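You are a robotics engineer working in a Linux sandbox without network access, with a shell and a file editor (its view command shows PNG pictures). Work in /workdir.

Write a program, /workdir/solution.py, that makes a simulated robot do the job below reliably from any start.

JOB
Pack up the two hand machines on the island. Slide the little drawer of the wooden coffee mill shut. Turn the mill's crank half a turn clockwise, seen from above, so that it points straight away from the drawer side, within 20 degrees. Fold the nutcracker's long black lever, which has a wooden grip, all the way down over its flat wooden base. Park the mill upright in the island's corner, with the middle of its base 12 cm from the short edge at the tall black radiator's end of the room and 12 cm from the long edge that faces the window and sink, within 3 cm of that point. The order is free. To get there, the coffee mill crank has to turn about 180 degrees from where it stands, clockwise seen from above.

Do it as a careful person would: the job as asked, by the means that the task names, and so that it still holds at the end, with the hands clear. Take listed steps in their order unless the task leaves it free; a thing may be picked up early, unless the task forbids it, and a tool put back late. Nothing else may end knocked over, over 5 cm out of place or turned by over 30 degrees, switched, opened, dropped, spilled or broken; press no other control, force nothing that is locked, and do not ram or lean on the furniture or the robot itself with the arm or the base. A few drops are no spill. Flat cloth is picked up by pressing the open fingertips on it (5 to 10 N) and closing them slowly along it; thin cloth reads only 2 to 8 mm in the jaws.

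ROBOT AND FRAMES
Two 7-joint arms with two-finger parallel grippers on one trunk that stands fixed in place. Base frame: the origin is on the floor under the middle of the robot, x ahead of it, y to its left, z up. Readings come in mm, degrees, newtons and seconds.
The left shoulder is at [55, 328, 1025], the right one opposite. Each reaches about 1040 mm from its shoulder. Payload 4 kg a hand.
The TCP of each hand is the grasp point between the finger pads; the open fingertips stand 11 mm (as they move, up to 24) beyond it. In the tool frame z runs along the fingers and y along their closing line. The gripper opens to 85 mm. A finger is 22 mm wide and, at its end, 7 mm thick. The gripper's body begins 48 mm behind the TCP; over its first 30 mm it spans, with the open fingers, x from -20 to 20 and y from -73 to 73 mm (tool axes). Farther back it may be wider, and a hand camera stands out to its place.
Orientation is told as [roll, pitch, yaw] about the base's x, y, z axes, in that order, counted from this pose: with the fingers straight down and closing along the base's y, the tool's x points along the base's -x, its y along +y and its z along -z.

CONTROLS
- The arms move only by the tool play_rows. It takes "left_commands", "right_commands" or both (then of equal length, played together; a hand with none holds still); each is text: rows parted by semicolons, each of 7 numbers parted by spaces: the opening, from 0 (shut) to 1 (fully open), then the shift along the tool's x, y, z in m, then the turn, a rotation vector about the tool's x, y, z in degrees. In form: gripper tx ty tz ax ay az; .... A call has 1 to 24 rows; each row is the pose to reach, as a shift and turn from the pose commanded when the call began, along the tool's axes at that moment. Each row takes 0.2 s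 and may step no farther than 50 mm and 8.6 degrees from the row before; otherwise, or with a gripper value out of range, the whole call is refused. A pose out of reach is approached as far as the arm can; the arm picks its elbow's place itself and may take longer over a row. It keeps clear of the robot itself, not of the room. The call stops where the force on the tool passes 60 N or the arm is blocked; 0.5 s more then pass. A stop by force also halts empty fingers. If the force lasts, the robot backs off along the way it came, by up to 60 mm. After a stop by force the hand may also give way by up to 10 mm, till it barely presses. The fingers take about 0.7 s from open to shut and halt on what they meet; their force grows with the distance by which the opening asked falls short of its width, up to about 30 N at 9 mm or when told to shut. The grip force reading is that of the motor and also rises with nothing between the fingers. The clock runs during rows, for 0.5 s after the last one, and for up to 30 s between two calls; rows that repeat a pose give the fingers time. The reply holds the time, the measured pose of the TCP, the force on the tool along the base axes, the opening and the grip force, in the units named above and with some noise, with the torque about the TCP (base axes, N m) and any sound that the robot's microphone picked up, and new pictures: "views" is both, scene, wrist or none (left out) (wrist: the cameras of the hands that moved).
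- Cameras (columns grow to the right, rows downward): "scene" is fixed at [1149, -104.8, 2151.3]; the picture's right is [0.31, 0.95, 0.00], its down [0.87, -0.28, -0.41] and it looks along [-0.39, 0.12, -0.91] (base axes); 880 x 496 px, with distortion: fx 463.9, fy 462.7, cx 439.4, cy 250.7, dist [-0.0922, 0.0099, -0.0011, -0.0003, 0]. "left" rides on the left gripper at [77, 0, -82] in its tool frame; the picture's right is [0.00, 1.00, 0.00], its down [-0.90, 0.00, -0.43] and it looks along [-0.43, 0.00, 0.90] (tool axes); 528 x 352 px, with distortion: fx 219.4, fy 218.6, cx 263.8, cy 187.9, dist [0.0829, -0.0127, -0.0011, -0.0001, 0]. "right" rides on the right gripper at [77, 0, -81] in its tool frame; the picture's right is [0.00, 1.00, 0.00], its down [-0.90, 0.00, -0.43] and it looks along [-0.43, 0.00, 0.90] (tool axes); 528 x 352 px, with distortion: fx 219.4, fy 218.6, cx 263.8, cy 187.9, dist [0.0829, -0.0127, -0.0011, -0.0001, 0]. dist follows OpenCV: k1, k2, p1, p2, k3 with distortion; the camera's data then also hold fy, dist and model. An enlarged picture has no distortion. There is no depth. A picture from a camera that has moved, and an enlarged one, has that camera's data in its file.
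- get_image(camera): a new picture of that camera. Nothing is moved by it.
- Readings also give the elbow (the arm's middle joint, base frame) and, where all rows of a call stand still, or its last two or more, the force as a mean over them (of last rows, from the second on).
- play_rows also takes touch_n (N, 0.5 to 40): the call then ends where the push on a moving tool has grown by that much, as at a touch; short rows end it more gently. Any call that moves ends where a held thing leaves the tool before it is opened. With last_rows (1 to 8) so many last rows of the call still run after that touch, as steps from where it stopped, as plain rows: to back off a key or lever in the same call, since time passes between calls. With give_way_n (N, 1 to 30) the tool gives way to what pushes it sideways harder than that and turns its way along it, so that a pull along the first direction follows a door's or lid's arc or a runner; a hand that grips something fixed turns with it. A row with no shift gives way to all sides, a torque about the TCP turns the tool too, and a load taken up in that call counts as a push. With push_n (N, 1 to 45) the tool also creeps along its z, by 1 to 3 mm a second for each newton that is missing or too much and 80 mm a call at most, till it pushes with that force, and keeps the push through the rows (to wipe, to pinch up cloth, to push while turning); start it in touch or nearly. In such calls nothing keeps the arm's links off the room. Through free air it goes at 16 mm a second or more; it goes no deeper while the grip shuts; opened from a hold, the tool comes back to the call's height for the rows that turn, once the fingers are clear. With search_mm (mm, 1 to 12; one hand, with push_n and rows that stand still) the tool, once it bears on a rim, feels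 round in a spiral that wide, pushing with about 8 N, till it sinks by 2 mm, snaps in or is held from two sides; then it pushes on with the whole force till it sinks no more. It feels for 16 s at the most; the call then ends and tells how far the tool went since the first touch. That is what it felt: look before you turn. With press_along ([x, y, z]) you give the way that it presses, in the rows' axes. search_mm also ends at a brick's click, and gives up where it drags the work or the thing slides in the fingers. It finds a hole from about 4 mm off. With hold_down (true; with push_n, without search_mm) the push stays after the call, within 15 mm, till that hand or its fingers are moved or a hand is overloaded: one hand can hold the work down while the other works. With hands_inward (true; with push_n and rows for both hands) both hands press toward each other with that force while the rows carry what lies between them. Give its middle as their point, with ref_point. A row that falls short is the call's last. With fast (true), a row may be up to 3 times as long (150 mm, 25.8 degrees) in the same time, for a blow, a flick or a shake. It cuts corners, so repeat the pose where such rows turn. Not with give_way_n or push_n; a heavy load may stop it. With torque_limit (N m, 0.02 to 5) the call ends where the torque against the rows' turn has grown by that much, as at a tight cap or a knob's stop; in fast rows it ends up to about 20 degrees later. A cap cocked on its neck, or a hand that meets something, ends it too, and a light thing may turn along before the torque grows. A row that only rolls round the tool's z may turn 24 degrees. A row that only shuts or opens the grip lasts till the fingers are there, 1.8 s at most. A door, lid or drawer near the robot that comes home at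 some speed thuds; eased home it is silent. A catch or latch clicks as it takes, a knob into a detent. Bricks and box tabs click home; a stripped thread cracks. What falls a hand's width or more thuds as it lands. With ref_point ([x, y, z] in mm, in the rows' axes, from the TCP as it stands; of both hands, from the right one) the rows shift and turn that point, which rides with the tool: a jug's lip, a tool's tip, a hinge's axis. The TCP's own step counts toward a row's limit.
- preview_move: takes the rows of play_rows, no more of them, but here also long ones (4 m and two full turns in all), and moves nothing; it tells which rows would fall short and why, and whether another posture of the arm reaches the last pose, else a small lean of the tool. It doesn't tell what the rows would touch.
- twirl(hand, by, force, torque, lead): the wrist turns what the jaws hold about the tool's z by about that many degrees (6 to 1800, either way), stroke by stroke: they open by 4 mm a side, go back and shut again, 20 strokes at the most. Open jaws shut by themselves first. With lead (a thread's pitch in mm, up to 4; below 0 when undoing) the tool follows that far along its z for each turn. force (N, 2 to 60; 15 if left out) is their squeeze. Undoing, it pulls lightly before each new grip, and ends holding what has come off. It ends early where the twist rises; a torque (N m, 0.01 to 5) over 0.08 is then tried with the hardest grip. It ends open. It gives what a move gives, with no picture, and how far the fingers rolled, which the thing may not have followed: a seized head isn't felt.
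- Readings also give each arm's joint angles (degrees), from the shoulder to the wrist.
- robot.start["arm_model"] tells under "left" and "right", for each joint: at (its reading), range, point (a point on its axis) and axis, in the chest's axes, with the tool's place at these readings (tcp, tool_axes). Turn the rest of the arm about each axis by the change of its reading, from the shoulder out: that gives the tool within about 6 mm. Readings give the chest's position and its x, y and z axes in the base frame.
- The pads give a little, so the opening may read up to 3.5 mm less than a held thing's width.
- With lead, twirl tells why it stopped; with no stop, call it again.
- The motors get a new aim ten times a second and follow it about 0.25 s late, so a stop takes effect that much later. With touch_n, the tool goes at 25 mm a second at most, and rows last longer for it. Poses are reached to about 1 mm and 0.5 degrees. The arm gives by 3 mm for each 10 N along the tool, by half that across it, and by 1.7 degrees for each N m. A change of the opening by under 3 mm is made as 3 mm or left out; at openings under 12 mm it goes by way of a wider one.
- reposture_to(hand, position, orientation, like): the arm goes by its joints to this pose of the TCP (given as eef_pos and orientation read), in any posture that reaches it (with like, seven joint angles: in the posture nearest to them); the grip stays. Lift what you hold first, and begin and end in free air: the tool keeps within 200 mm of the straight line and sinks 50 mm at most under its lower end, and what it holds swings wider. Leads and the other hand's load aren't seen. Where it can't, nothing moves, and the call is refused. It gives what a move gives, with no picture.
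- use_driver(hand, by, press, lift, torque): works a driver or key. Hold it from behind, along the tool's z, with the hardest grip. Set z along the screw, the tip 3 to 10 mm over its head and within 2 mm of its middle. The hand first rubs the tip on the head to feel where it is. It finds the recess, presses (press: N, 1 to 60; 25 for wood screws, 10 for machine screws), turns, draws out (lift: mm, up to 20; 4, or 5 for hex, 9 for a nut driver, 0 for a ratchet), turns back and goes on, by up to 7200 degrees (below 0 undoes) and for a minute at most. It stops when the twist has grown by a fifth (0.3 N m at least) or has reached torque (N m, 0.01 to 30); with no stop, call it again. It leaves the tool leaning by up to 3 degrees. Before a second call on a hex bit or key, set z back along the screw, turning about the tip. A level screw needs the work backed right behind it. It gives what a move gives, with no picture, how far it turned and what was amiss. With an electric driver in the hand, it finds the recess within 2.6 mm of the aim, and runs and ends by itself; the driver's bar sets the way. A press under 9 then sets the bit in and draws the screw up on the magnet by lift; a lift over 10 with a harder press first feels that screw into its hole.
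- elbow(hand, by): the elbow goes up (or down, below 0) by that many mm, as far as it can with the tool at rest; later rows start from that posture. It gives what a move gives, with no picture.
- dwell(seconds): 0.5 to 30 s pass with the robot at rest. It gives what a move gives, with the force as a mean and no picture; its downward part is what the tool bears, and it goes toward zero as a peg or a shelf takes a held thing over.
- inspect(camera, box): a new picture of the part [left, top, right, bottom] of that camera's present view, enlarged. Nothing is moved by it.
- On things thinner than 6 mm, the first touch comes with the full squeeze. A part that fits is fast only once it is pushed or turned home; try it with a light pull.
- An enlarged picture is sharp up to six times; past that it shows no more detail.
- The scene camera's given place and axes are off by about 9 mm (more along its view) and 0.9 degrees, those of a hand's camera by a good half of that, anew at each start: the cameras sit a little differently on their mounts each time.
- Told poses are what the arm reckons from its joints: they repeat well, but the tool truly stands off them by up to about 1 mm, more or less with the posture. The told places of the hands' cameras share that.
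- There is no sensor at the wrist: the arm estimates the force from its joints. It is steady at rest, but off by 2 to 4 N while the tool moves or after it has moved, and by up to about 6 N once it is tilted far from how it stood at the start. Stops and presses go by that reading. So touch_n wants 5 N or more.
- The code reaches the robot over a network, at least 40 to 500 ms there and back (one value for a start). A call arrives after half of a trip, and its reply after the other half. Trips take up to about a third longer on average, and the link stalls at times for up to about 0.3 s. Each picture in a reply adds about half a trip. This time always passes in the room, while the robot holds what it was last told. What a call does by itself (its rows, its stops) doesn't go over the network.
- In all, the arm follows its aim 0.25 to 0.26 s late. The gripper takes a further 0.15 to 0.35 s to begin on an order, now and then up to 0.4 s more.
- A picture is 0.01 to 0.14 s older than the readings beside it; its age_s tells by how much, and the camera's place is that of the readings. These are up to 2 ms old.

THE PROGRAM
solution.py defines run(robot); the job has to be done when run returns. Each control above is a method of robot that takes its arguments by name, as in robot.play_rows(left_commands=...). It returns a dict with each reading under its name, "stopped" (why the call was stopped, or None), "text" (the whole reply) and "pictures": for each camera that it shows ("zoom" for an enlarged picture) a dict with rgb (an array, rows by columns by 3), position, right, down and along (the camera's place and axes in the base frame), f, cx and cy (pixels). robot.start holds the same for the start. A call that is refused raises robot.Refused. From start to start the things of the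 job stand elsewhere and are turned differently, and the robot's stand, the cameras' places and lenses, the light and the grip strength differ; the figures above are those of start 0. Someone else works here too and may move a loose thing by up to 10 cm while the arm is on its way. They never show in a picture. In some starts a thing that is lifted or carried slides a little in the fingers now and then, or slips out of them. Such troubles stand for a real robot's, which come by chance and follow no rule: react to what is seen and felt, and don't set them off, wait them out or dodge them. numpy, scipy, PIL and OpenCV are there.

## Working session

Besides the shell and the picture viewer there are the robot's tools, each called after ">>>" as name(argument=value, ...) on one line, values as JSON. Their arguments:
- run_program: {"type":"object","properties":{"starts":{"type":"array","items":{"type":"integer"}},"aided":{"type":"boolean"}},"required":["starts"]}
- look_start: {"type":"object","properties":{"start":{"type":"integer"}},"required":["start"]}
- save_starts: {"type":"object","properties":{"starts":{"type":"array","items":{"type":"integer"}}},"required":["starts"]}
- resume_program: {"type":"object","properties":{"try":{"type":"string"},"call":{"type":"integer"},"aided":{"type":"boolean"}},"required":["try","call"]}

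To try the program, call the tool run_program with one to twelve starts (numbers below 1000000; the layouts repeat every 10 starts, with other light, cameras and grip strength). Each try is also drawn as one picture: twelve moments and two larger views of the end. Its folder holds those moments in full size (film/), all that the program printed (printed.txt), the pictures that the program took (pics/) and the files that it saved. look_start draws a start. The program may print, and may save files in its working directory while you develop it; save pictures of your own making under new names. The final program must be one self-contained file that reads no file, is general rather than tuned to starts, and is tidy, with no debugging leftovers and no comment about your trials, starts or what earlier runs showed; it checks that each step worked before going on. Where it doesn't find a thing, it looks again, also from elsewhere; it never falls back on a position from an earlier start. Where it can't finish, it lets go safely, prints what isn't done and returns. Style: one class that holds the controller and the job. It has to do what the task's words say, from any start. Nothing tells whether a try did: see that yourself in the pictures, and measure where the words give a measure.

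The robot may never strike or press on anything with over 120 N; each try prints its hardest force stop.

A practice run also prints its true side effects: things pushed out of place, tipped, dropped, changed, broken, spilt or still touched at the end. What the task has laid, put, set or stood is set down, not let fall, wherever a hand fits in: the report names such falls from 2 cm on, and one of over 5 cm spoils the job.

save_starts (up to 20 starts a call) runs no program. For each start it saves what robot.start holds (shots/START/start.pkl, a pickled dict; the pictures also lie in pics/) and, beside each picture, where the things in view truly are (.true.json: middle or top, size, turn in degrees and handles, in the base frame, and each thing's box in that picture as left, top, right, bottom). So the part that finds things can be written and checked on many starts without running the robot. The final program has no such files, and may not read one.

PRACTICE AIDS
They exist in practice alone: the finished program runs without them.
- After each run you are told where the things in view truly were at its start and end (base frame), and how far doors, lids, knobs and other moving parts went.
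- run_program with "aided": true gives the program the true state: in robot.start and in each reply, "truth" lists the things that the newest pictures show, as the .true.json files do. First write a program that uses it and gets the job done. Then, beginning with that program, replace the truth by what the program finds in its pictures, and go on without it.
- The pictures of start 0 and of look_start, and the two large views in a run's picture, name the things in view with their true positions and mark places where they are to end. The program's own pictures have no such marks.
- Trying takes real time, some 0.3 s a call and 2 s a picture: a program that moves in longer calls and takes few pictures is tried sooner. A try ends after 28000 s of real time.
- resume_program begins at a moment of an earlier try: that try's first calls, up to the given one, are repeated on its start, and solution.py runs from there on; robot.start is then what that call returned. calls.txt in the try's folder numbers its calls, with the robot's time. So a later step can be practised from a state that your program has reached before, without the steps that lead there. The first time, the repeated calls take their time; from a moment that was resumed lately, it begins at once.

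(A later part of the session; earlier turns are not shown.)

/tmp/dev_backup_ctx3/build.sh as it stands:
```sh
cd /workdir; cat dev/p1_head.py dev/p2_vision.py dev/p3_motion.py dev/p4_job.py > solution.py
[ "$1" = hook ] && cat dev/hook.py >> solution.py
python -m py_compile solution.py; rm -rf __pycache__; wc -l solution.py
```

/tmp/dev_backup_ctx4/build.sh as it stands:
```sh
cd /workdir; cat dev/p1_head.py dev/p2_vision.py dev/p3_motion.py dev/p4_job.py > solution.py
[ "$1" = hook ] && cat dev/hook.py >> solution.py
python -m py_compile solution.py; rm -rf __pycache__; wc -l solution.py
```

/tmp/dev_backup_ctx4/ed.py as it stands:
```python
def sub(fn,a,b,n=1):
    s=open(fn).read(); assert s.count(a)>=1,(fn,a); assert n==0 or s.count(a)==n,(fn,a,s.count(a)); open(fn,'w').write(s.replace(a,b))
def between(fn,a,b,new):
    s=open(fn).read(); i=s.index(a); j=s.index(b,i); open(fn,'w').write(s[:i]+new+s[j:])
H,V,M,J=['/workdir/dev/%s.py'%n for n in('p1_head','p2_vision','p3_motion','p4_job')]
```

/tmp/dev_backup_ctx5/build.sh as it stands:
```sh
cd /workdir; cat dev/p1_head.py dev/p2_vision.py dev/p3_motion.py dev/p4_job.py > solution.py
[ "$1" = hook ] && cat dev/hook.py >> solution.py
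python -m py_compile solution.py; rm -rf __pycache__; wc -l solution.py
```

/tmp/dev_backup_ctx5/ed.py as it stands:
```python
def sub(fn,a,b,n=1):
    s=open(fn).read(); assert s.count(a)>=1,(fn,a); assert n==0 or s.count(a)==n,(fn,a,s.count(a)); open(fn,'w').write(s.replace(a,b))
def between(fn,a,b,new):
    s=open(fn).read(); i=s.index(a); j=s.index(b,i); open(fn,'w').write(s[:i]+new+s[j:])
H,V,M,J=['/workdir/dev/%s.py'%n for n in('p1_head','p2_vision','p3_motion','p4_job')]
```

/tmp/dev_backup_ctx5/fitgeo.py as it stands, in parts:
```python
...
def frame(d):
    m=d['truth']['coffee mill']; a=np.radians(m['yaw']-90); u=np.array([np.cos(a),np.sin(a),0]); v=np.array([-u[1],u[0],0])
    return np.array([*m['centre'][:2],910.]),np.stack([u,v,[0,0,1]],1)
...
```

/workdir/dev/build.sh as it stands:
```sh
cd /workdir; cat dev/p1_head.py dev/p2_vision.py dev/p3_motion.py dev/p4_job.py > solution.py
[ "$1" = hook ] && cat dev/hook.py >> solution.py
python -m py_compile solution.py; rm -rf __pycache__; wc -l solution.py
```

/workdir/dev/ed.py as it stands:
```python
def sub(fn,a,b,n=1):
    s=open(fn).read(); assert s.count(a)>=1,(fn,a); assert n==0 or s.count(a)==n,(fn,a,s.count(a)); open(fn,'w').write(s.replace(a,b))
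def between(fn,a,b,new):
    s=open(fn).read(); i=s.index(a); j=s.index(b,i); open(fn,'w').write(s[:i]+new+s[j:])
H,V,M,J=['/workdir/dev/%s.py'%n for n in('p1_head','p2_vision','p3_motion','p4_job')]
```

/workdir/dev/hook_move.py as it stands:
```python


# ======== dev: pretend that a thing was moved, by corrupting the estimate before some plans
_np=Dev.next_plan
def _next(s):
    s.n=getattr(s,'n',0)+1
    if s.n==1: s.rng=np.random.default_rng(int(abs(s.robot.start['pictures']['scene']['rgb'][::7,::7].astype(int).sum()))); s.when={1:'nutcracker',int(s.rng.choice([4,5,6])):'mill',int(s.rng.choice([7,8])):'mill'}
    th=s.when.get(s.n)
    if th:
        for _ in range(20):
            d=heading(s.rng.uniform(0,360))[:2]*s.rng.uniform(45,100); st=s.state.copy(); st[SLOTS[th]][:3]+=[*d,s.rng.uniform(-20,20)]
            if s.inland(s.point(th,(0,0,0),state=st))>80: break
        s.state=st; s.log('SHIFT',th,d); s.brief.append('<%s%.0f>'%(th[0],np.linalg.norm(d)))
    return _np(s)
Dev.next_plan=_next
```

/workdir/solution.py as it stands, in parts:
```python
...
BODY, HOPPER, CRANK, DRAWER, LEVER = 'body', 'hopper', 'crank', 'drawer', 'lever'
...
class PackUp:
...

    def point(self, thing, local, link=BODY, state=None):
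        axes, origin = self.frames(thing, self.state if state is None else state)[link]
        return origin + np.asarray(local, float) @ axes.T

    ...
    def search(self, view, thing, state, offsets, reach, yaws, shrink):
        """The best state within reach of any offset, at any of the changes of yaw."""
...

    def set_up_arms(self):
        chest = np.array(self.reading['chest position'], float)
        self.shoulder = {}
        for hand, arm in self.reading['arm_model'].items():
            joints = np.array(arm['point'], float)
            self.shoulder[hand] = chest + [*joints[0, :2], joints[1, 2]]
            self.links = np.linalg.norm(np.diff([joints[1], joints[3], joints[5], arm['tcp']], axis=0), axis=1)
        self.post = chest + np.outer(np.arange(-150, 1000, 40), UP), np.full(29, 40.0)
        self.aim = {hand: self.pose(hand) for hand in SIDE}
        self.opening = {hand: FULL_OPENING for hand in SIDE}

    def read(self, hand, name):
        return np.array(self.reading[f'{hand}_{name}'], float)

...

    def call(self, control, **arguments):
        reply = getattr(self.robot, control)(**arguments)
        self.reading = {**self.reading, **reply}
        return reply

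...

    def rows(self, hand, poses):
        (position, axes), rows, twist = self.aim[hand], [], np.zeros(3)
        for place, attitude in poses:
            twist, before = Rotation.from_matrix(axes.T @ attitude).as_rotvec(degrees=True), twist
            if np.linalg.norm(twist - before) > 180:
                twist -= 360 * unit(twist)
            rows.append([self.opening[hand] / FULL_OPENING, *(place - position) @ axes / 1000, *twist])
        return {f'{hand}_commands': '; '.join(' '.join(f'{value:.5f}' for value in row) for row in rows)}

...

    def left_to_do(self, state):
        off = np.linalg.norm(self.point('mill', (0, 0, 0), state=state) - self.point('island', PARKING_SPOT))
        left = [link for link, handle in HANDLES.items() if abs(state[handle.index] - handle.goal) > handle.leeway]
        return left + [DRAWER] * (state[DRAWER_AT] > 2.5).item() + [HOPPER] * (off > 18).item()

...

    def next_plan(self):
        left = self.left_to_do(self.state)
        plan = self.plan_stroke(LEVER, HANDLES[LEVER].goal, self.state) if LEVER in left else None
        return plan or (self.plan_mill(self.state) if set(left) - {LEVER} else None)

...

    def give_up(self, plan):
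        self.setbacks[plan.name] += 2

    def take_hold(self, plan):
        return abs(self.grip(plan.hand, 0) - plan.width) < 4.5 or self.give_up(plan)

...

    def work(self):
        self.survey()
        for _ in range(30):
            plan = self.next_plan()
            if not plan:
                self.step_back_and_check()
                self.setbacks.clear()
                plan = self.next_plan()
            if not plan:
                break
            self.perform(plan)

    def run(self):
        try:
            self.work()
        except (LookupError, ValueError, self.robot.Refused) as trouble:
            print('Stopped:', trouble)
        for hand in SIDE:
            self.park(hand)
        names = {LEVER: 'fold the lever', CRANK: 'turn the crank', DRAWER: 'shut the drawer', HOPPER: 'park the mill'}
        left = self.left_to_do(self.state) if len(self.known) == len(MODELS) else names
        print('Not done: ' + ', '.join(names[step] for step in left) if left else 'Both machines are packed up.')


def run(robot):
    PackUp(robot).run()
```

>>> run_program(starts=[108,7,118], aided=true)

```text
start 108: the program ran to its end; ended at 727 s after 238 calls; force stops 0; side effects: none; picture: runs/031_start108/film.png
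truly, at the start (base frame, mm): coffee mill drawer middle [578.0, -155.0, 945.0], slid to 50.0 (shut 0.0, open 70.0); coffee mill crank middle [573.0, -141.0, 1098.0], turned to 90.0 degrees (shut 0.0, open 360.0); nutcracker lever middle [823.0, -294.0, 1112.0], turned to 74.9 degrees (shut 75.0, open 0.0); coffee mill middle [555.0, -84.0, 985.0], turned 18.0 degrees; island far end top [898.0, -49.0, 910.0], turned 45.0 degrees
truly, at the end (base frame, mm): coffee mill drawer middle [964.0, 329.0, 945.0], slid to 0.0 (shut 0.0, open 70.0); coffee mill crank middle [952.0, 413.0, 1098.0], turned to 271.9 degrees (shut 0.0, open 360.0); nutcracker lever middle [901.0, -217.0, 967.0], turned to -0.0 degrees (shut 75.0, open 0.0); coffee mill middle [960.0, 353.0, 985.0], turned 10.0 degrees; island far end top [898.0, -49.0, 910.0], turned 45.0 degrees
truly, parts that move: coffee mill drawer slides from 0 (shut) to 70 (open) mm: 50 at the start, -0 to 50 on the way, 0 at the end; coffee mill crank turns from 0 (shut) to 360 (open) degrees: 90 at the start, 89.8 to 272.3 on the way, 271.9 at the end; nutcracker lever turns from 75 (shut) to 0 (open) degrees: 74.9 at the start, -0 to 74.9 on the way, -0 at the end
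Both machines are packed up.
leR (1) leR (1) ! crR (0) hoL (0) ! hoL (1) MOVED22 crL REF (2) hoL (1) drL (2)
off 12 crank 182 drawer 0.0 lever -0.0 nut moved 0 tilt 6 cpu 162

start 7: the program ran to its end; ended at 369 s after 163 calls; force stops 0; side effects: none; picture: runs/031_start7/film.png
truly, at the start (base frame, mm): coffee mill drawer middle [765.0, -14.0, 945.0], slid to 50.0 (shut 0.0, open 70.0); coffee mill crank middle [773.0, -26.0, 1098.0], turned to 90.0 degrees (shut 0.0, open 360.0); nutcracker lever middle [884.0, 106.0, 1112.0], turned to 74.9 degrees (shut 75.0, open 0.0); coffee mill middle [808.0, -75.0, 985.0], turned -145.0 degrees; island far end top [850.0, 20.0, 910.0], turned -180.0 degrees; front right hob knob middle [497.0, 535.0, 928.0], turned to 0.0 degrees (shut 0.0, open 150.0); rear right hob knob middle [497.0, 605.0, 928.0], turned to 0.0 degrees (shut 0.0, open 150.0); front right burner cap middle [640.0, 525.0, 941.0], turned 180.0 degrees; front left hob knob middle [497.0, 675.0, 928.0], turned to 0.0 degrees (shut 0.0, open 150.0)
truly, at the end (base frame, mm): coffee mill drawer middle [496.0, -215.0, 945.0], slid to 0.0 (shut 0.0, open 70.0); coffee mill crank middle [559.0, -272.0, 1098.0], turned to 269.8 degrees (shut 0.0, open 360.0); nutcracker lever middle [774.0, 106.0, 967.0], turned to -0.0 degrees (shut 75.0, open 0.0); coffee mill middle [514.0, -232.0, 985.0], turned -132.0 degrees; island far end top [850.0, 20.0, 910.0], turned -180.0 degrees
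truly, parts that move: coffee mill drawer slides from 0 (shut) to 70 (open) mm: 50 at the start, -0 to 50 on the way, 0 at the end; coffee mill crank turns from 0 (shut) to 360 (open) degrees: 90 at the start, 90 to 270.2 on the way, 269.8 at the end; nutcracker lever turns from 75 (shut) to 0 (open) degrees: 74.9 at the start, -0 to 75 on the way, -0 at the end; front right hob knob turns from 0 (shut) to 150 (open) degrees: 0 at the start, 0 to 0 on the way, 0 at the end; rear right hob knob turns from 0 (shut) to 150 (open) degrees: 0 at the start, 0 to 0 on the way, 0 at the end; front left hob knob turns from 0 (shut) to 150 (open) degrees: 0 at the start, 0 to 0 on the way, 0 at the end
Both machines are packed up.
leL (5) leL (3) ! hoR (3) crR (2) drR (2) thud
off 13 crank 180 drawer 0.0 lever -0.0 nut moved 0 tilt 7 cpu 63

start 118: the program ran to its end; ended at 511 s after 204 calls; force stops 0; side effects: none; picture: runs/031_start118/film.png
truly, at the start (base frame, mm): coffee mill drawer middle [578.0, -155.0, 945.0], slid to 50.0 (shut 0.0, open 70.0); coffee mill crank middle [573.0, -141.0, 1098.0], turned to 90.0 degrees (shut 0.0, open 360.0); nutcracker lever middle [823.0, -294.0, 1112.0], turned to 74.9 degrees (shut 75.0, open 0.0); coffee mill middle [555.0, -84.0, 985.0], turned 18.0 degrees; island far end top [898.0, -49.0, 910.0], turned 45.0 degrees
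truly, at the end (base frame, mm): coffee mill drawer middle [975.0, 339.0, 945.0], slid to 0.0 (shut 0.0, open 70.0); coffee mill crank middle [965.0, 423.0, 1098.0], turned to 271.5 degrees (shut 0.0, open 360.0); nutcracker lever middle [900.0, -216.0, 967.0], turned to -0.0 degrees (shut 75.0, open 0.0); coffee mill middle [972.0, 364.0, 985.0], turned 8.0 degrees; island far end top [898.0, -49.0, 910.0], turned 45.0 degrees
truly, parts that move: coffee mill drawer slides from 0 (shut) to 70 (open) mm: 50 at the start, -0 to 50 on the way, 0 at the end; coffee mill crank turns from 0 (shut) to 360 (open) degrees: 90 at the start, 89.4 to 271.5 on the way, 271.5 at the end; nutcracker lever turns from 75 (shut) to 0 (open) degrees: 74.9 at the start, -0 to 74.9 on the way, -0 at the end
Both machines are packed up.
leR (1) leR (0) ! crR (1) hoL (0) hoL (1) crL (0) drL (1)
off 4 crank 182 drawer 0.0 lever -0.0 nut moved 0 tilt 4 cpu 121
```

```bash
cd /workdir; sh dev/build.sh; for d in $(ls -d runs/* | tail -3); do echo == $d; awk '/PLAN \(.hopper/{p=1} /PLAN \(.crank/{p=0} /PLAN \(.drawer/{p=0} p' $d/log.txt | awk '/close_in/{q=1} /PLAN/{q=0} q' | grep -v "look nut\|repo" | sed 's/q \[[^]]*\]//' | cut -c1-200; done
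```

```text
1347 solution.py
== runs/031_start108
339 close_in True err [ 0.2 -0.4  0.5  0.5  0.3]
341    play l [ 552.8  -85.2 1026.4] F [-1.5  0.1  1.3] g 78.4  T [ 555.   -84.   -73.   129.7   50.   795.  -322.    45.    -0. ] (0, 910.0)   
343    play l [ 553.4  -85.  1035.4] F [ -0.6   1.3 -17.5] g 78.4  T [ 556.   -84.   -72.   129.7   50.   795.  -322.    45.    -0. ] (1, 919.0)   
365    play l [ 894.2  278.1 1029.7] F [-4.3  0.7 -9.8] g 76.2  T [ 888.   274.   -60.   128.9   48.3  795.  -322.    45.    -0. ] (5, 909.0) stopped in row 24 (left hand): the force on the tool chang
368    play l [ 893.7  277.7 1032.3] F [-2.4 -2.1 -4. ] g 85.1  T [ 887.   273.   -59.   128.8   48.3  795.  -322.    45.    -0. ] (4, 910.0)   
371    play l [ 881.3  270.1 1028.2] F [0.8 0.9 2.6] g 85.1  T [ 883.   271.   -59.   128.8   48.3  795.  -322.    45.    -0. ] (0, 910.0)   
378    play l [ 818.2  234.2 1042.1] F [-0.6  0.1  1. ] g 85.1  T [ 883.   271.   -59.   128.8   48.3  795.  -322.    45.    -0. ] (0, 910.0)   
381    play l [ 732.8  184.6 1167.2] F [ 0.  -0.9  0.8] g 85.1  T [ 883.   271.   -59.   128.8   48.3  795.  -322.    45.    -0. ] (0, 910.0)   
382    play l [ 733.1  184.8 1166.6] F [-0.5 -0.9  0.5] g 85.1  T [ 883.   271.   -59.   128.8   48.3  795.  -322.    45.    -0. ] (0, 910.0)   
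384  look mill ['left', 'scene'] ['l0.72/227', 'l0.75/237', 's0.84/328'] step [-11.3  -7.9  12.8  -1.1  -2.1] err [ 0.8 -0.1 -0.5  0.3 -0.1] sd [1.2 1.1 0.3 0.5 0.5]
437 close_in True err [ 0.1 -0.6 -0.4  0.4  0.2]
439    play l [ 881.3  269.3 1026.6] F [-3.8  1.4  0.4] g 78.8  T [ 883.   271.   -59.   128.8   48.3  795.  -322.    45.    -0. ] (0, 910.0)   
440    play l [ 881.2  269.2 1026.3] F [-3.9  2.1 -3.1] g 78.4  T [ 883.   271.   -59.   128.8   48.3  795.  -322.    45.    -0. ] (0, 910.0)   
446    play l [ 972.7  353.9 1026.7] F [-5.9 -5.2 -4.8] g 77.0  T [ 963.   349.   -73.   129.    48.1  795.  -322.    45.    -0. ] (5, 909.0)   
449    play l [ 972.   352.7 1025.7] F [-6.7 -0.7 -2.5] g 85.1  T [ 962.   348.   -73.   129.    48.1  795.  -322.    45.    -0. ] (4, 910.0)   
451    play l [ 962.8  350.4 1024.4] F [-3.2 -0.1 -5.2] g 85.1  T [ 958.   347.   -73.   129.    48.1  795.  -322.    45.    -0. ] (1, 910.0)   
457    play l [ 897.8  317.6 1044.4] F [-0.9  0.9  1.4] g 85.1  T [ 954.   344.   -77.   129.5   48.3  795.  -322.    45.    -0. ] (0, 910.0)   
460    play l [ 812.7  268.  1172.8] F [-0.5  1.9  1. ] g 85.1  T [ 954.   344.   -77.   129.5   48.3  795.  -322.    45.    -0. ] (0, 910.0)   
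462    play l [ 812.9  268.2 1172.6] F [-0.2  1.8  1.3] g 85.1  T [ 954.   344.   -77.   129.5   48.3  795.  -322.    45.    -0. ] (0, 910.0)   
463  look mill ['left', 'scene'] ['l0.79/268', 's0.87/349'] step [-18.7 -10.8  -2.4   0.8   0.5] err [1.7 0.1 0.2 0.5 0.7] sd [1.2 1.2 0.2 0.5 0.5]
601 close_in True err [ 1.1 -0.6 -0.1  0.8  0.2]
604    play l [ 953.   344.3 1026.6] F [ 0.4 -0.6 -0.1] g 77.3  T [ 954.   344.   -77.   182.2   48.3  795.  -322.    45.    -0. ] (0, 910.0)   
605    play l [ 953.   344.4 1026.5] F [-1.1  0.6 -5.8] g 77.3  T [ 954.   344.   -77.   182.2   48.3  795.  -322.    45.    -0. ] (0, 910.0)   
608    play l [ 972.6  356.3 1031. ] F [-5.3 -3.9 -7.7] g 77.0  T [ 968.   355.   -79.   182.2   48.2  795.  -322.    45.    -0. ] (6, 909.0)   
610    play l [ 972.8  356.4 1030.9] F [-6.1 -2.8 -4. ] g 76.2  T [ 968.   355.   -79.   182.2   48.2  795.  -322.    45.    -0. ] (6, 909.0)   
611    play l [ 972.7  356.4 1030.7] F [-5.8 -2.9 -1.6] g 76.2  T [ 968.   355.   -79.   182.2   48.2  795.  -322.    45.    -0. ] (6, 909.0)   
613    play l [ 972.2  355.8 1028.4] F [-7.9 -3.2 -0.1] g 75.5  T [ 967.   355.   -79.   182.3   48.2  795.  -322.    45.    -0. ] (5, 909.0)   
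615    play l [ 972.5  355.  1032.5] F [-3.2 -1.2 -5. ] g 85.1  T [ 965.   354.   -79.   181.9   48.2  795.  -322.    45.    -0. ] (3, 910.0)   
617    play l [ 961.5  357.4 1026.7] F [ 0.2 -4.1  0. ] g 85.1  T [ 961.   353.   -79.   181.9   48.2  795.  -322.    45.    -0. ] (0, 910.0)   
624    play l [ 889.4  385.1 1031.4] F [ 0.1  1.5 -1.1] g 85.1  T [ 960.   353.   -80.   181.9   48.2  795.  -322.    45.    -0. ] (0, 910.0)   
627    play l [ 795.4  410.7 1159. ] F [-0.3  0.   1.7] g 85.1  T [ 960.   353.   -80.   181.9   48.2  795.  -322.    45.    -0. ] (0, 910.0)   
629    play l [ 795.4  410.5 1159. ] F [-0.3  0.1  1.8] g 85.1  T [ 960.   353.   -80.   181.9   48.2  795.  -322.    45.    -0. ] (0, 910.0)   
630  look mill ['left', 'scene'] ['l0.82/284', 's0.89/383'] step [-12.8  -2.2  -2.3  -0.   -0.2] err [1.3 0.  0.2 1.1 0.1] sd [1.1 1.1 0.2 0.5 0.5]
== runs/031_start118
287 close_in True err [-0.  -0.4  0.7  1.   0.8]
290    play l [ 553.4  -84.8 1026.7] F [-0.5 -3.3  2.4] g 79.7  T [ 555.   -84.   -73.   129.4   50.   795.  -322.    45.4   -0. ] (0, 910.0)   
292    play l [ 552.9  -85.6 1039.2] F [ -1.5  -0.7 -14.2] g 79.7  T [ 555.   -85.   -73.   129.4   50.   795.  -322.    45.4   -0. ] (0, 922.0)   
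314    play l [ 916.   305.8 1030.2] F [-1.  -4.8 -9.3] g 78.8  T [ 914.   304.   -72.   129.4   49.5  795.  -322.    45.4   -0. ] (4, 909.0)   
318    play l [ 971.   364.1 1027.2] F [-3.  -6.  -4.7] g 77.5  T [ 966.   361.   -70.   129.5   47.2  795.  -322.    45.4   -0. ] (4, 910.0)   
320    play l [ 970.8  365.1 1030. ] F [-3.3 -5.1 -2.5] g 85.3  T [ 964.   360.   -70.   129.2   47.2  795.  -322.    45.4   -0. ] (3, 910.0)   
322    play l [ 961.1  360.8 1036.7] F [ 4.1 -1.6  0.5] g 85.3  T [ 960.   359.   -70.   129.2   47.2  795.  -322.    45.4   -0. ] (0, 910.0)   
325    play l [ 960.1  358.1 1023.6] F [ 0.7 -1.2  5. ] g 85.3  T [ 960.   359.   -70.   129.2   47.2  795.  -322.    45.4   -0. ] (0, 910.0)   
330    play l [ 896.   321.5 1035.9] F [ 0.5 -2.2  2.9] g 85.3  T [ 960.   359.   -70.   129.2   47.2  795.  -322.    45.4   -0. ] (0, 910.0)   
332    play l [ 810.6  272.3 1164.3] F [ 0.4 -2.3  2.6] g 85.3  T [ 960.   359.   -70.   129.2   47.2  795.  -322.    45.4   -0. ] (0, 910.0)   
334    play l [ 810.8  272.2 1164.6] F [-0.4 -2.5  3.3] g 85.3  T [ 960.   359.   -70.   129.2   47.2  795.  -322.    45.4   -0. ] (0, 910.0)   
335  look mill ['left', 'scene'] ['l0.78/272', 's0.87/206'] step [-11.7  -4.3   1.9  -0.5  -2.5] err [ 1.   1.8 -0.2  0.7  1. ] sd [1.3 1.3 0.3 0.6 0.5]
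368 close_in True err [ 0.4  1.2 -0.2  0.6  0.9]
370    play l [ 958.8  359.6 1026.7] F [ 0.1 -5.8  3.3] g 79.1  T [ 960.   359.   -70.   129.2   47.2  795.  -322.    45.4   -0. ] (0, 910.0)   
370    play l [ 958.9  359.7 1026.5] F [-1.4 -5.1 -0.2] g 79.1  T [ 960.   359.   -70.   129.2   47.2  795.  -322.    45.4   -0. ] (0, 910.0)   
373    play l [ 971.9  364.1 1025.2] F [-2.1  1.3 -4. ] g 78.0  T [ 973.   363.   -83.   129.7   47.6  795.  -322.    45.4   -0. ] (0, 910.0)   
375    play l [ 971.9  364.2 1025.3] F [-0.4 -1.4  3.4] g 85.3  T [ 973.   363.   -83.   129.7   47.6  795.  -322.    45.4   -0. ] (0, 910.0)   
377    play l [ 960.5  358.8 1029.7] F [1.1 3.  1.7] g 85.3  T [ 972.   364.   -82.   129.8   47.6  795.  -322.    45.4   -0. ] (0, 910.0)   
378    play l [ 960.3  358.4 1028.4] F [-0.1  3.6  3.8] g 85.3  T [ 972.   364.   -82.   129.8   47.6  795.  -322.    45.4   -0. ] (0, 910.0)   
383    play l [ 888.4  336.  1039.3] F [-0.7 -1.2  5.6] g 85.3  T [ 972.   364.   -82.   129.8   47.6  795.  -322.    45.4   -0. ] (0, 910.0)   
386    play l [ 793.   309.8 1164.1] F [ 1.1 -3.3  2.5] g 85.3  T [ 972.   364.   -82.   129.8   47.6  795.  -322.    45.4   -0. ] (0, 910.0)   
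388    play l [ 793.3  309.8 1163.8] F [ 0.9 -3.3  2.9] g 85.3  T [ 972.   364.   -82.   129.8   47.6  795.  -322.    45.4   -0. ] (0, 910.0)   
389  look mill ['left', 'scene'] ['l0.83/287', 's0.85/275'] step [-1.4  0.2  3.2  1.   0.2] err [0.4 0.9 0.6 0.9 0.7] sd [1.2 1.2 0.3 0.6 0.5]
== runs/031_start7
221 close_in True err [ 3.1  0.7  0.3 -0.7 -0.4]
223    play r [ 810.6  -77.9 1027.4] F [ 1.2 -1.2  1.7] g 76.9  T [ 808.  -75. -235.    0.   50.  924.  106.  180.   -0.] (0, 910.0)   
224    play r [ 810.5  -78.  1027.1] F [ 1.6 -0.2 -4.8] g 76.9  T [ 808.  -75. -235.    0.   50.  924.  106.  180.   -0.] (0, 910.0)   
238    play r [ 515.9 -221.5 1039. ] F [  1.    1.9 -15.7] g 76.6  T [ 514.  -226.  -221.     1.    49.4  924.   106.   180.    -0. ] (7, 913.0)   
240    play r [ 515.7 -223.9 1033.4] F [-1.  -3.4 -3.9] g 76.6  T [ 514.  -227.  -220.     1.    49.4  924.   106.   180.    -0. ] (5, 909.0)   
241    play r [ 516.7 -226.  1030.9] F [-0.3 -6.1  0.8] g 75.9  T [ 514.  -229.  -220.     1.    49.4  924.   106.   180.    -0. ] (4, 909.0)   
242    play r [ 517.1 -226.7 1027.2] F [-0.5 -6.2  3.4] g 75.2  T [ 514.  -231.  -219.     1.    49.4  924.   106.   180.    -0. ] (3, 909.0)   
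245    play r [ 518.  -228.3 1028.4] F [-0.6 -0.3 -3.7] g 85.1  T [ 514.  -233.  -220.     0.9   49.4  924.   106.   180.    -0. ] (2, 910.0)   
247    play r [ 511.5 -231.7 1024. ] F [1.7 5.  5.7] g 84.8  T [ 513.  -234.  -220.     0.9   49.4  924.   106.   180.    -0. ] (0, 910.0)   
251    play r [ 492.7 -305.3 1033.7] F [-0.1  3.4  0.4] g 85.1  T [ 513.  -234.  -220.     0.9   49.4  924.   106.   180.    -0. ] (0, 910.0)   
254    play r [ 467.5 -400.3 1164.7] F [ 1.   2.8 -0.3] g 85.1  T [ 513.  -234.  -220.     0.9   49.4  924.   106.   180.    -0. ] (0, 910.0)   
255    play r [ 467.5 -400.  1164.3] F [ 1.   2.9 -0.3] g 85.1  T [ 513.  -234.  -220.     0.9   49.4  924.   106.   180.    -0. ] (0, 910.0)   
256  look mill ['right', 'scene'] ['r0.81/279', 's0.92/393'] step [-1.6 -8.1  0.2  1.1 -1. ] err [ 3.   1.2  0.1 -0.5 -0.8] sd [1.1 1.4 0.3 0.5 0.6]
```

```bash
cd /workdir; grep -B4 -A6 REFUSED runs/031_start108/log.txt | cut -c1-330
```

```text
463 PLAN ('crank', 'left', np.int64(67)) [ 955.7  344.1  283.2  183.    49.   795.1 -322.3   44.7   -1.4] from [ 955.7  344.1  283.2  130.    49.   795.1 -322.3   44.7   -1.4] posture [  10.2   18.6    0.    82.6 -143.3  -37.9  130.5]
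472    repo l [ 578.7  354.5 1271.7] F [0.8 1.3 0.7] g 85.1 q [ 8 12 -2 61 22 83 36] T [ 954.   344.   -77.   129.5   48.3  795.  -322.    45.    -0. ] (0, 910.0)   
478    repo l [ 309.6  328.6 1308.2] F [-0.4  0.4  1. ] g 85.1 q [  2 -15   1  72   0 105 130] T [ 954.   344.   -77.   129.5   48.3  795.  -322.    45.    -0. ] (0, 910.0)   
482    repo l [ 531.5  106.9 1428.2] F [0.2 0.3 0.2] g 85.1 q [  7  -4   3  76 -48  57 131] T [ 954.   344.   -77.   129.5   48.3  795.  -322.    45.    -0. ] (0, 910.0)   
482 REFUSED reposture_to it found no way there; nothing moved
489    repo l [ 722.1  325.8 1165.2] F [-1.1 -0.8  0. ] g 85.1 q [  11   19    1   83 -144  -38  131] T [ 954.   344.   -77.   129.5   48.3  795.  -322.    45.    -0. ] (0, 910.0)   
490  look nutcracker ['scene'] ['s0.87/492'] step [-0.  0. -0. -0.] err [ 0.1 -0.3 -0.3 -1.4] sd [0.8 0.7 0.1 0.2]
490  look mill ['left', 'scene'] ['l0.78/219', 's0.88/360'] step [-0.1 -0.5 -0.  -0.2 -0.1] err [ 1.7 -0.4  0.2  0.3  0.6] sd [1.  1.  0.2 0.4 0.4]
497    play l [ 722.3  325.7 1165.5] F [-0.9 -0.9 -0.3] g 53.3 q [  11   19    1   82 -144  -38  131] T [ 954.   344.   -77.   129.5   48.3  795.  -322.    45.    -0. ] (0, 910.0)   
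503    play l [ 816.3  355.3 1125. ] F [-0.5 -0.5 -0.3] g 53.3 q [ 22  34  22  97 -41 -30  21] T [ 954.   344.   -77.   129.5   48.3  795.  -322.    45.    -0. ] (0, 910.0)   
504  look nutcracker ['scene'] ['s0.87/491'] step [-0.  0. -0. -0.] err [ 0.  -0.3 -0.4 -1.4] sd [0.8 0.7 0.1 0.2]
```

```bash
cd /workdir; sh dev/build.sh hook; cat dev/hook_move.py >> solution.py
```

```text
1409 solution.py
```

>>> run_program(starts=[120,123,125,126,129], aided=true)

```text
start 120: the program ran to its end; ended at 486 s after 189 calls; force stops 0; side effects: none; picture: runs/032_start120/film.png
truly, at the start (base frame, mm): coffee mill drawer middle [499.0, -16.0, 945.0], slid to 50.0 (shut 0.0, open 70.0); coffee mill crank middle [507.0, -28.0, 1098.0], turned to 90.0 degrees (shut 0.0, open 360.0); nutcracker lever middle [884.0, 49.0, 1112.0], turned to 74.9 degrees (shut 75.0, open 0.0); coffee mill middle [540.0, -78.0, 985.0], turned -146.0 degrees; island far end top [850.0, 20.0, 910.0], turned -180.0 degrees; front right hob knob middle [497.0, 535.0, 928.0], turned to 0.0 degrees (shut 0.0, open 150.0); rear right hob knob middle [497.0, 605.0, 928.0], turned to 0.0 degrees (shut 0.0, open 150.0); front right burner cap middle [640.0, 525.0, 941.0], turned 180.0 degrees; front left hob knob middle [497.0, 675.0, 928.0], turned to 0.0 degrees (shut 0.0, open 150.0)
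truly, at the end (base frame, mm): coffee mill drawer middle [499.0, -202.0, 945.0], slid to 0.0 (shut 0.0, open 70.0); coffee mill crank middle [545.0, -273.0, 1098.0], turned to 271.8 degrees (shut 0.0, open 360.0); nutcracker lever middle [775.0, 49.0, 967.0], turned to -0.0 degrees (shut 75.0, open 0.0); coffee mill middle [513.0, -222.0, 985.0], turned -146.0 degrees; island far end top [850.0, 20.0, 910.0], turned -180.0 degrees
truly, parts that move: coffee mill drawer slides from 0 (shut) to 70 (open) mm: 50 at the start, -0 to 50 on the way, 0 at the end; coffee mill crank turns from 0 (shut) to 360 (open) degrees: 90 at the start, 90 to 271.8 on the way, 271.8 at the end; nutcracker lever turns from 75 (shut) to 0 (open) degrees: 74.9 at the start, -0 to 75 on the way, -0 at the end; front right hob knob turns from 0 (shut) to 150 (open) degrees: 0 at the start, 0 to 0 on the way, 0 at the end; rear right hob knob turns from 0 (shut) to 150 (open) degrees: 0 at the start, 0 to 0 on the way, 0 at the end; front left hob knob turns from 0 (shut) to 150 (open) degrees: 0 at the start, 0 to 0 on the way, 0 at the end; rear left hob knob turns from 0 (shut) to 150 (open) degrees: 0 at the start, 0 to 0 on the way, 0 at the end
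Both machines are packed up.
<n58> leL MOVED57 x leL (3) leL (2) ! hoR (2) crR (1) <m96> hoR MOVED96 x drR (0) thud <m67> hoR MOVED67 x
off 4 crank 182 drawer 0.0 lever -0.0 nut moved 1 tilt 1 cpu 122

start 123: the program ran to its end; ended at 457 s after 186 calls; force stops 0; side effects: none; picture: runs/032_start123/film.png
truly, at the start (base frame, mm): coffee mill drawer middle [497.0, -785.0, 945.0], slid to 50.0 (shut 0.0, open 70.0); coffee mill crank middle [494.0, -770.0, 1098.0], turned to 90.0 degrees (shut 0.0, open 360.0); nutcracker lever middle [675.0, -477.0, 1112.0], turned to 74.9 degrees (shut 75.0, open 0.0); coffee mill middle [484.0, -711.0, 985.0], turned 10.0 degrees; island far end top [651.0, -622.0, 910.0], turned 135.0 degrees; bench nutcracker middle [612.0, -414.0, 947.0], turned 135.0 degrees
truly, at the end (base frame, mm): coffee mill drawer middle [246.0, -571.0, 945.0], slid to 0.0 (shut 0.0, open 70.0); coffee mill crank middle [234.0, -487.0, 1098.0], turned to 269.7 degrees (shut 0.0, open 360.0); nutcracker lever middle [597.0, -398.0, 967.0], turned to -0.0 degrees (shut 75.0, open 0.0); coffee mill middle [243.0, -546.0, 985.0], turned 8.0 degrees; island far end top [651.0, -622.0, 910.0], turned 135.0 degrees
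truly, parts that move: coffee mill drawer slides from 0 (shut) to 70 (open) mm: 50 at the start, -0 to 50 on the way, 0 at the end; coffee mill crank turns from 0 (shut) to 360 (open) degrees: 90 at the start, 90 to 269.7 on the way, 269.7 at the end; nutcracker lever turns from 75 (shut) to 0 (open) degrees: 74.9 at the start, -0 to 75 on the way, -0 at the end; front right hob knob turns from 0 (shut) to 150 (open) degrees: 0 at the start, 0 to 0 on the way, 0 at the end
Both machines are packed up.
<n50> leR MOVED50 x leR (1) leR (1) ! <m91> hoR MOVED90 x hoR (1) crR (1) drR (1) <m75> hoR MOVED74 x
off 5 crank 180 drawer 0.0 lever -0.0 nut moved 0 tilt 1 cpu 124

start 125: the program ran to its end; ended at 463 s after 196 calls; force stops 0; side effects: none; picture: runs/032_start125/film.png
truly, at the start (base frame, mm): coffee mill drawer middle [638.0, -188.0, 945.0], slid to 50.0 (shut 0.0, open 70.0); coffee mill crank middle [627.0, -198.0, 1098.0], turned to 90.0 degrees (shut 0.0, open 360.0); nutcracker lever middle [739.0, 140.0, 1112.0], turned to 74.9 degrees (shut 75.0, open 0.0); coffee mill middle [585.0, -241.0, 985.0], turned 135.0 degrees; island far end top [850.0, 20.0, 910.0], turned -180.0 degrees; front right hob knob middle [497.0, 535.0, 928.0], turned to 0.0 degrees (shut 0.0, open 150.0); rear right hob knob middle [497.0, 605.0, 928.0], turned to 0.0 degrees (shut 0.0, open 150.0); front right burner cap middle [640.0, 525.0, 941.0], turned 180.0 degrees; bench nutcracker middle [650.0, 140.0, 947.0], turned -180.0 degrees; front left hob knob middle [497.0, 675.0, 928.0], turned to 0.0 degrees (shut 0.0, open 150.0)
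truly, at the end (base frame, mm): coffee mill drawer middle [528.0, -199.0, 945.0], slid to 0.0 (shut 0.0, open 70.0); coffee mill crank middle [467.0, -257.0, 1098.0], turned to 272.5 degrees (shut 0.0, open 360.0); nutcracker lever middle [629.0, 141.0, 967.0], turned to -0.0 degrees (shut 75.0, open 0.0); coffee mill middle [511.0, -216.0, 985.0], turned 135.0 degrees; island far end top [850.0, 20.0, 910.0], turned -180.0 degrees
truly, parts that move: coffee mill drawer slides from 0 (shut) to 70 (open) mm: 50 at the start, -0 to 50 on the way, 0 at the end; coffee mill crank turns from 0 (shut) to 360 (open) degrees: 90 at the start, 90 to 272.5 on the way, 272.5 at the end; nutcracker lever turns from 75 (shut) to 0 (open) degrees: 74.9 at the start, 0 to 74.9 on the way, -0 at the end; front right hob knob turns from 0 (shut) to 150 (open) degrees: 0 at the start, 0 to 0 on the way, 0 at the end; rear right hob knob turns from 0 (shut) to 150 (open) degrees: 0 at the start, 0 to 0 on the way, 0 at the end; front left hob knob turns from 0 (shut) to 150 (open) degrees: 0 at the start, 0 to 0 on the way, 0 at the end
Both machines are packed up.
<n55> leR MOVED53 x leR (1) leL (2) ! hoR (1) crR (0) <m74> hoR MOVED74 x drL (1) <m82> hoR MOVED81 x
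off 4 crank 182 drawer 0.0 lever -0.0 nut moved 0 tilt 0 cpu 124

start 126: the program ran to its end; ended at 473 s after 181 calls; force stops 0; side effects: none; picture: runs/032_start126/film.png
truly, at the start (base frame, mm): coffee mill drawer middle [486.0, -16.0, 945.0], slid to 50.0 (shut 0.0, open 70.0); coffee mill crank middle [499.0, -9.0, 1098.0], turned to 90.0 degrees (shut 0.0, open 360.0); nutcracker lever middle [840.0, 2.0, 1112.0], turned to 74.9 degrees (shut 75.0, open 0.0); coffee mill middle [552.0, 19.0, 985.0], turned -62.0 degrees; island far end top [720.0, 150.0, 910.0], turned 90.0 degrees
truly, at the end (base frame, mm): coffee mill drawer middle [474.0, 466.0, 945.0], slid to 0.0 (shut 0.0, open 70.0); coffee mill crank middle [523.0, 535.0, 1098.0], turned to 272.6 degrees (shut 0.0, open 360.0); nutcracker lever middle [841.0, 112.0, 967.0], turned to -0.0 degrees (shut 75.0, open 0.0); coffee mill middle [487.0, 487.0, 985.0], turned -33.0 degrees; island far end top [720.0, 150.0, 910.0], turned 90.0 degrees
truly, parts that move: coffee mill drawer slides from 0 (shut) to 70 (open) mm: 50 at the start, -0 to 50 on the way, 0 at the end; coffee mill crank turns from 0 (shut) to 360 (open) degrees: 90 at the start, 89.7 to 272.6 on the way, 272.6 at the end; nutcracker lever turns from 75 (shut) to 0 (open) degrees: 74.9 at the start, -0 to 74.9 on the way, -0 at the end
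Both machines are packed up.
<n79> leL MOVED86 x leL (1) leL (2) ! hoL (0) <m98> hoL MOVED98 x crL (2) drL (2) thud <m51> hoL MOVED51 x
off 7 crank 183 drawer 0.0 lever -0.0 nut moved 0 tilt 1 cpu 138

start 129: the program ran to its end; ended at 495 s after 186 calls; force stops 0; side effects: none; picture: runs/032_start129/film.png
truly, at the start (base frame, mm): coffee mill drawer middle [471.0, 198.0, 945.0], slid to 50.0 (shut 0.0, open 70.0); coffee mill crank middle [478.0, 185.0, 1098.0], turned to 90.0 degrees (shut 0.0, open 360.0); nutcracker lever middle [840.0, 113.0, 1112.0], turned to 74.9 degrees (shut 75.0, open 0.0); coffee mill middle [504.0, 131.0, 985.0], turned -154.0 degrees; island far end top [720.0, 250.0, 910.0], turned 90.0 degrees
truly, at the end (base frame, mm): coffee mill drawer middle [460.0, 597.0, 945.0], slid to 0.0 (shut 0.0, open 70.0); coffee mill crank middle [538.0, 565.0, 1098.0], turned to 273.6 degrees (shut 0.0, open 360.0); nutcracker lever middle [840.0, 223.0, 967.0], turned to -0.0 degrees (shut 75.0, open 0.0); coffee mill middle [483.0, 589.0, 985.0], turned -110.0 degrees; island far end top [720.0, 250.0, 910.0], turned 90.0 degrees
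truly, parts that move: coffee mill drawer slides from 0 (shut) to 70 (open) mm: 50 at the start, -0 to 50 on the way, 0 at the end; coffee mill crank turns from 0 (shut) to 360 (open) degrees: 90 at the start, 89.8 to 273.6 on the way, 273.6 at the end; nutcracker lever turns from 75 (shut) to 0 (open) degrees: 74.9 at the start, -0 to 74.9 on the way, -0 at the end
Both machines are packed up.
MOVED22 <n87> leL MOVED87 x leL (1) leL (3) ! hoL (2) crL (1) <m46> hoL MOVED46 x drL (1) <m90> hoL MOVED91 x
off 3 crank 184 drawer 0.0 lever -0.0 nut moved 0 tilt 0 cpu 127
```

```bash
cd /workdir; sh dev/build.sh
```

```text
1347 solution.py
```

```bash
cd /workdir; grep -m6 " look" runs/032_start129/log.txt | cut -c1-220; grep -m3 "repo" runs/032_start129/log.txt | cut -c1-200; python - <<'EOF'
import ast,re
src=open('/workdir/solution.py').read(); t=ast.parse(src)
names=[n.id for n in ast.walk(t) if isinstance(n,ast.Name)]+[n.attr for n in ast.walk(t) if isinstance(n,ast.Attribute)]
for n in ast.walk(t):
    if isinstance(n,(ast.Import,ast.ImportFrom)):
        for a in n.names:
            if (a.asname or a.name) not in names: print('unused import',a.name)
    if isinstance(n,ast.FunctionDef):
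        if n.name not in names: print('unused def',n.name)
        stores={x.id for x in ast.walk(n) if isinstance(x,ast.Name) and isinstance(x.ctx,ast.Store)}|{a.arg for a in n.args.args}
        loads={x.id for x in ast.walk(n) if isinstance(x,ast.Name) and isinstance(x.ctx,ast.Load)}
        u=stores-loads-{'_','self'}
        if u: print('unused in',n.name,u)
for n in t.body:
    if isinstance(n,ast.Assign):
        for x in ast.walk(n.targets[0]):
            if isinstance(x,ast.Name) and names.count(x.id)<2: print('unused const',x.id)
cls=[n for n in t.body if isinstance(n,ast.ClassDef)][0]
print('no doc:',[f.name for f in cls.body if isinstance(f,ast.FunctionDef) and not ast.get_docstring(f)])
print([l for l in src.split('\n') if re.search(r'open\(|print\(|truth|TODO|start \d',l)])
print(max(map(len,src.split('\n'))), [i for i,l in enumerate(src.split('\n')) if l!=l.rstrip()])
EOF
```

```text
44  look mill ['scene'] ['s0.88/353'] step [-1.3 -0.   0.2  0.   0.1] err [  8.9 -19.1   0.    0.7   0.5] sd [7.5 8.1 0.7 0.7 0.7]
44  look nutcracker ['scene'] ['s0.91/508'] step [0.5 0.  0.1 0.1] err [ 10.9 -18.2   0.3  -0.3] sd [ 7.7 10.3  0.7  0.2]
50  look mill ['left'] ['l0.88/317'] step [-12.1  18.5  -0.   -0.2  -1.1] err [-2.6 -0.4 -0.   0.4 -0.6] sd [3.7 3.8 0.4 0.5 0.6]
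62  look mill ['left'] ['l0.93/291'] step [ 2.  -1.3 -0.1 -0.   0.1] err [-0.6 -1.7 -0.1  0.4 -0.6] sd [0.9 0.9 0.4 0.3 0.4]
80  look mill ['scene'] ['s0.94/180'] step [-0.   0.  -0.  -0.   0.1] err [-0.6 -1.7 -0.1  0.4 -0.5] sd [0.9 0.9 0.4 0.3 0.4]
80  look nutcracker ['left', 'scene'] [None, 'l0.91/382', None, 's0.91/316'] step [-56.5 -65.6 -19.2  -0.1] err [ 0.7 -0.8  0.2 -0.3] sd [1.5 1.5 0.3 0.2]
23    repo l [ 293.   354.5 1256.4] F [ 1.2 -1.2  1.7] g 85.2 q [-71 -18 -42  76  -9 110 -76] T [ 504.   131.  -244.     0.    50.   840.    73.    90.    74.9] (0, 910.0)   
27    repo l [ 217.7  403.5 1256.3] F [1.2 0.3 1.7] g 85.2 q [-26 -20   0  83   0 110   1] T [ 504.   131.  -244.     0.    50.   840.    73.    90.    74.9] (0, 910.0)   
38    repo r [ 330.9 -368.3 1210.5] F [-0.9 -1.  -0.9] g 85.2 q [-46   3 -53  76  13 111  75] T [ 504.   131.  -244.     0.    50.   840.    73.    90.    74.9] (0, 910.0)   
unused def __init__
no doc: ['__init__', 'point', 'altered', 'rays', 'projector', 'shrunk', 'set_up_arms', 'read', 'pose', 'body_now', 'call', 'rows', 'left_to_do', 'next_plan', 'give_up', 'take_hold', 'work', 'run']
["            print('Stopped:', trouble)", "        print('Not done: ' + ', '.join(names[step] for step in left) if left else 'Both machines are packed up.')"]
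120 []
```

```bash
cd /workdir; cat > /tmp/e3.py <<'EOF'
exec(open('/workdir/dev/ed.py').read())
def doc(fn,head,text): sub(fn,head+"\n",head+'\n        """'+text+'"""\n')
doc(V,"    def point(self, thing, local, link=BODY, state=None):","Where points of a thing's link lie in the base frame.")
doc(M,"    def set_up_arms(self):","Takes the shoulders' places and the links' lengths from the robot's own model.")
doc(M,"    def call(self, control, **arguments):","Uses a control and keeps the newest readings.")
doc(M,"    def rows(self, hand, poses):","Writes poses of the base frame as rows for play_rows.")
doc(J,"    def left_to_do(self, state):","The parts that are not yet as the job asks; the hopper stands for the mill's place.")
doc(J,"    def next_plan(self):","The next step, lever first; None if nothing is left or nothing can be done.")
doc(J,"    def give_up(self, plan):","Rules a plan's grasp out, so that another is tried.")
doc(J,"    def take_hold(self, plan):","Shuts the fingers; tells whether they met something of the expected width.")
doc(J,"    def work(self):","Does step after step, until a fresh look with the hands clear leaves nothing to do.")
doc(J,"    def run(self):","Does the job, puts the arms to rest and tells what is left undone.")
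sub(J,"except (LookupError, ValueError, self.robot.Refused) as trouble:","except (LookupError, ValueError, cv2.error, self.robot.Refused) as trouble:")
EOF
python /tmp/e3.py; sh dev/build.sh; awk 'length>120' solution.py; grep -c "truth\|hook" solution.py; cp solution.py dev/sol_v2.py
```

```text
1357 solution.py
0
```

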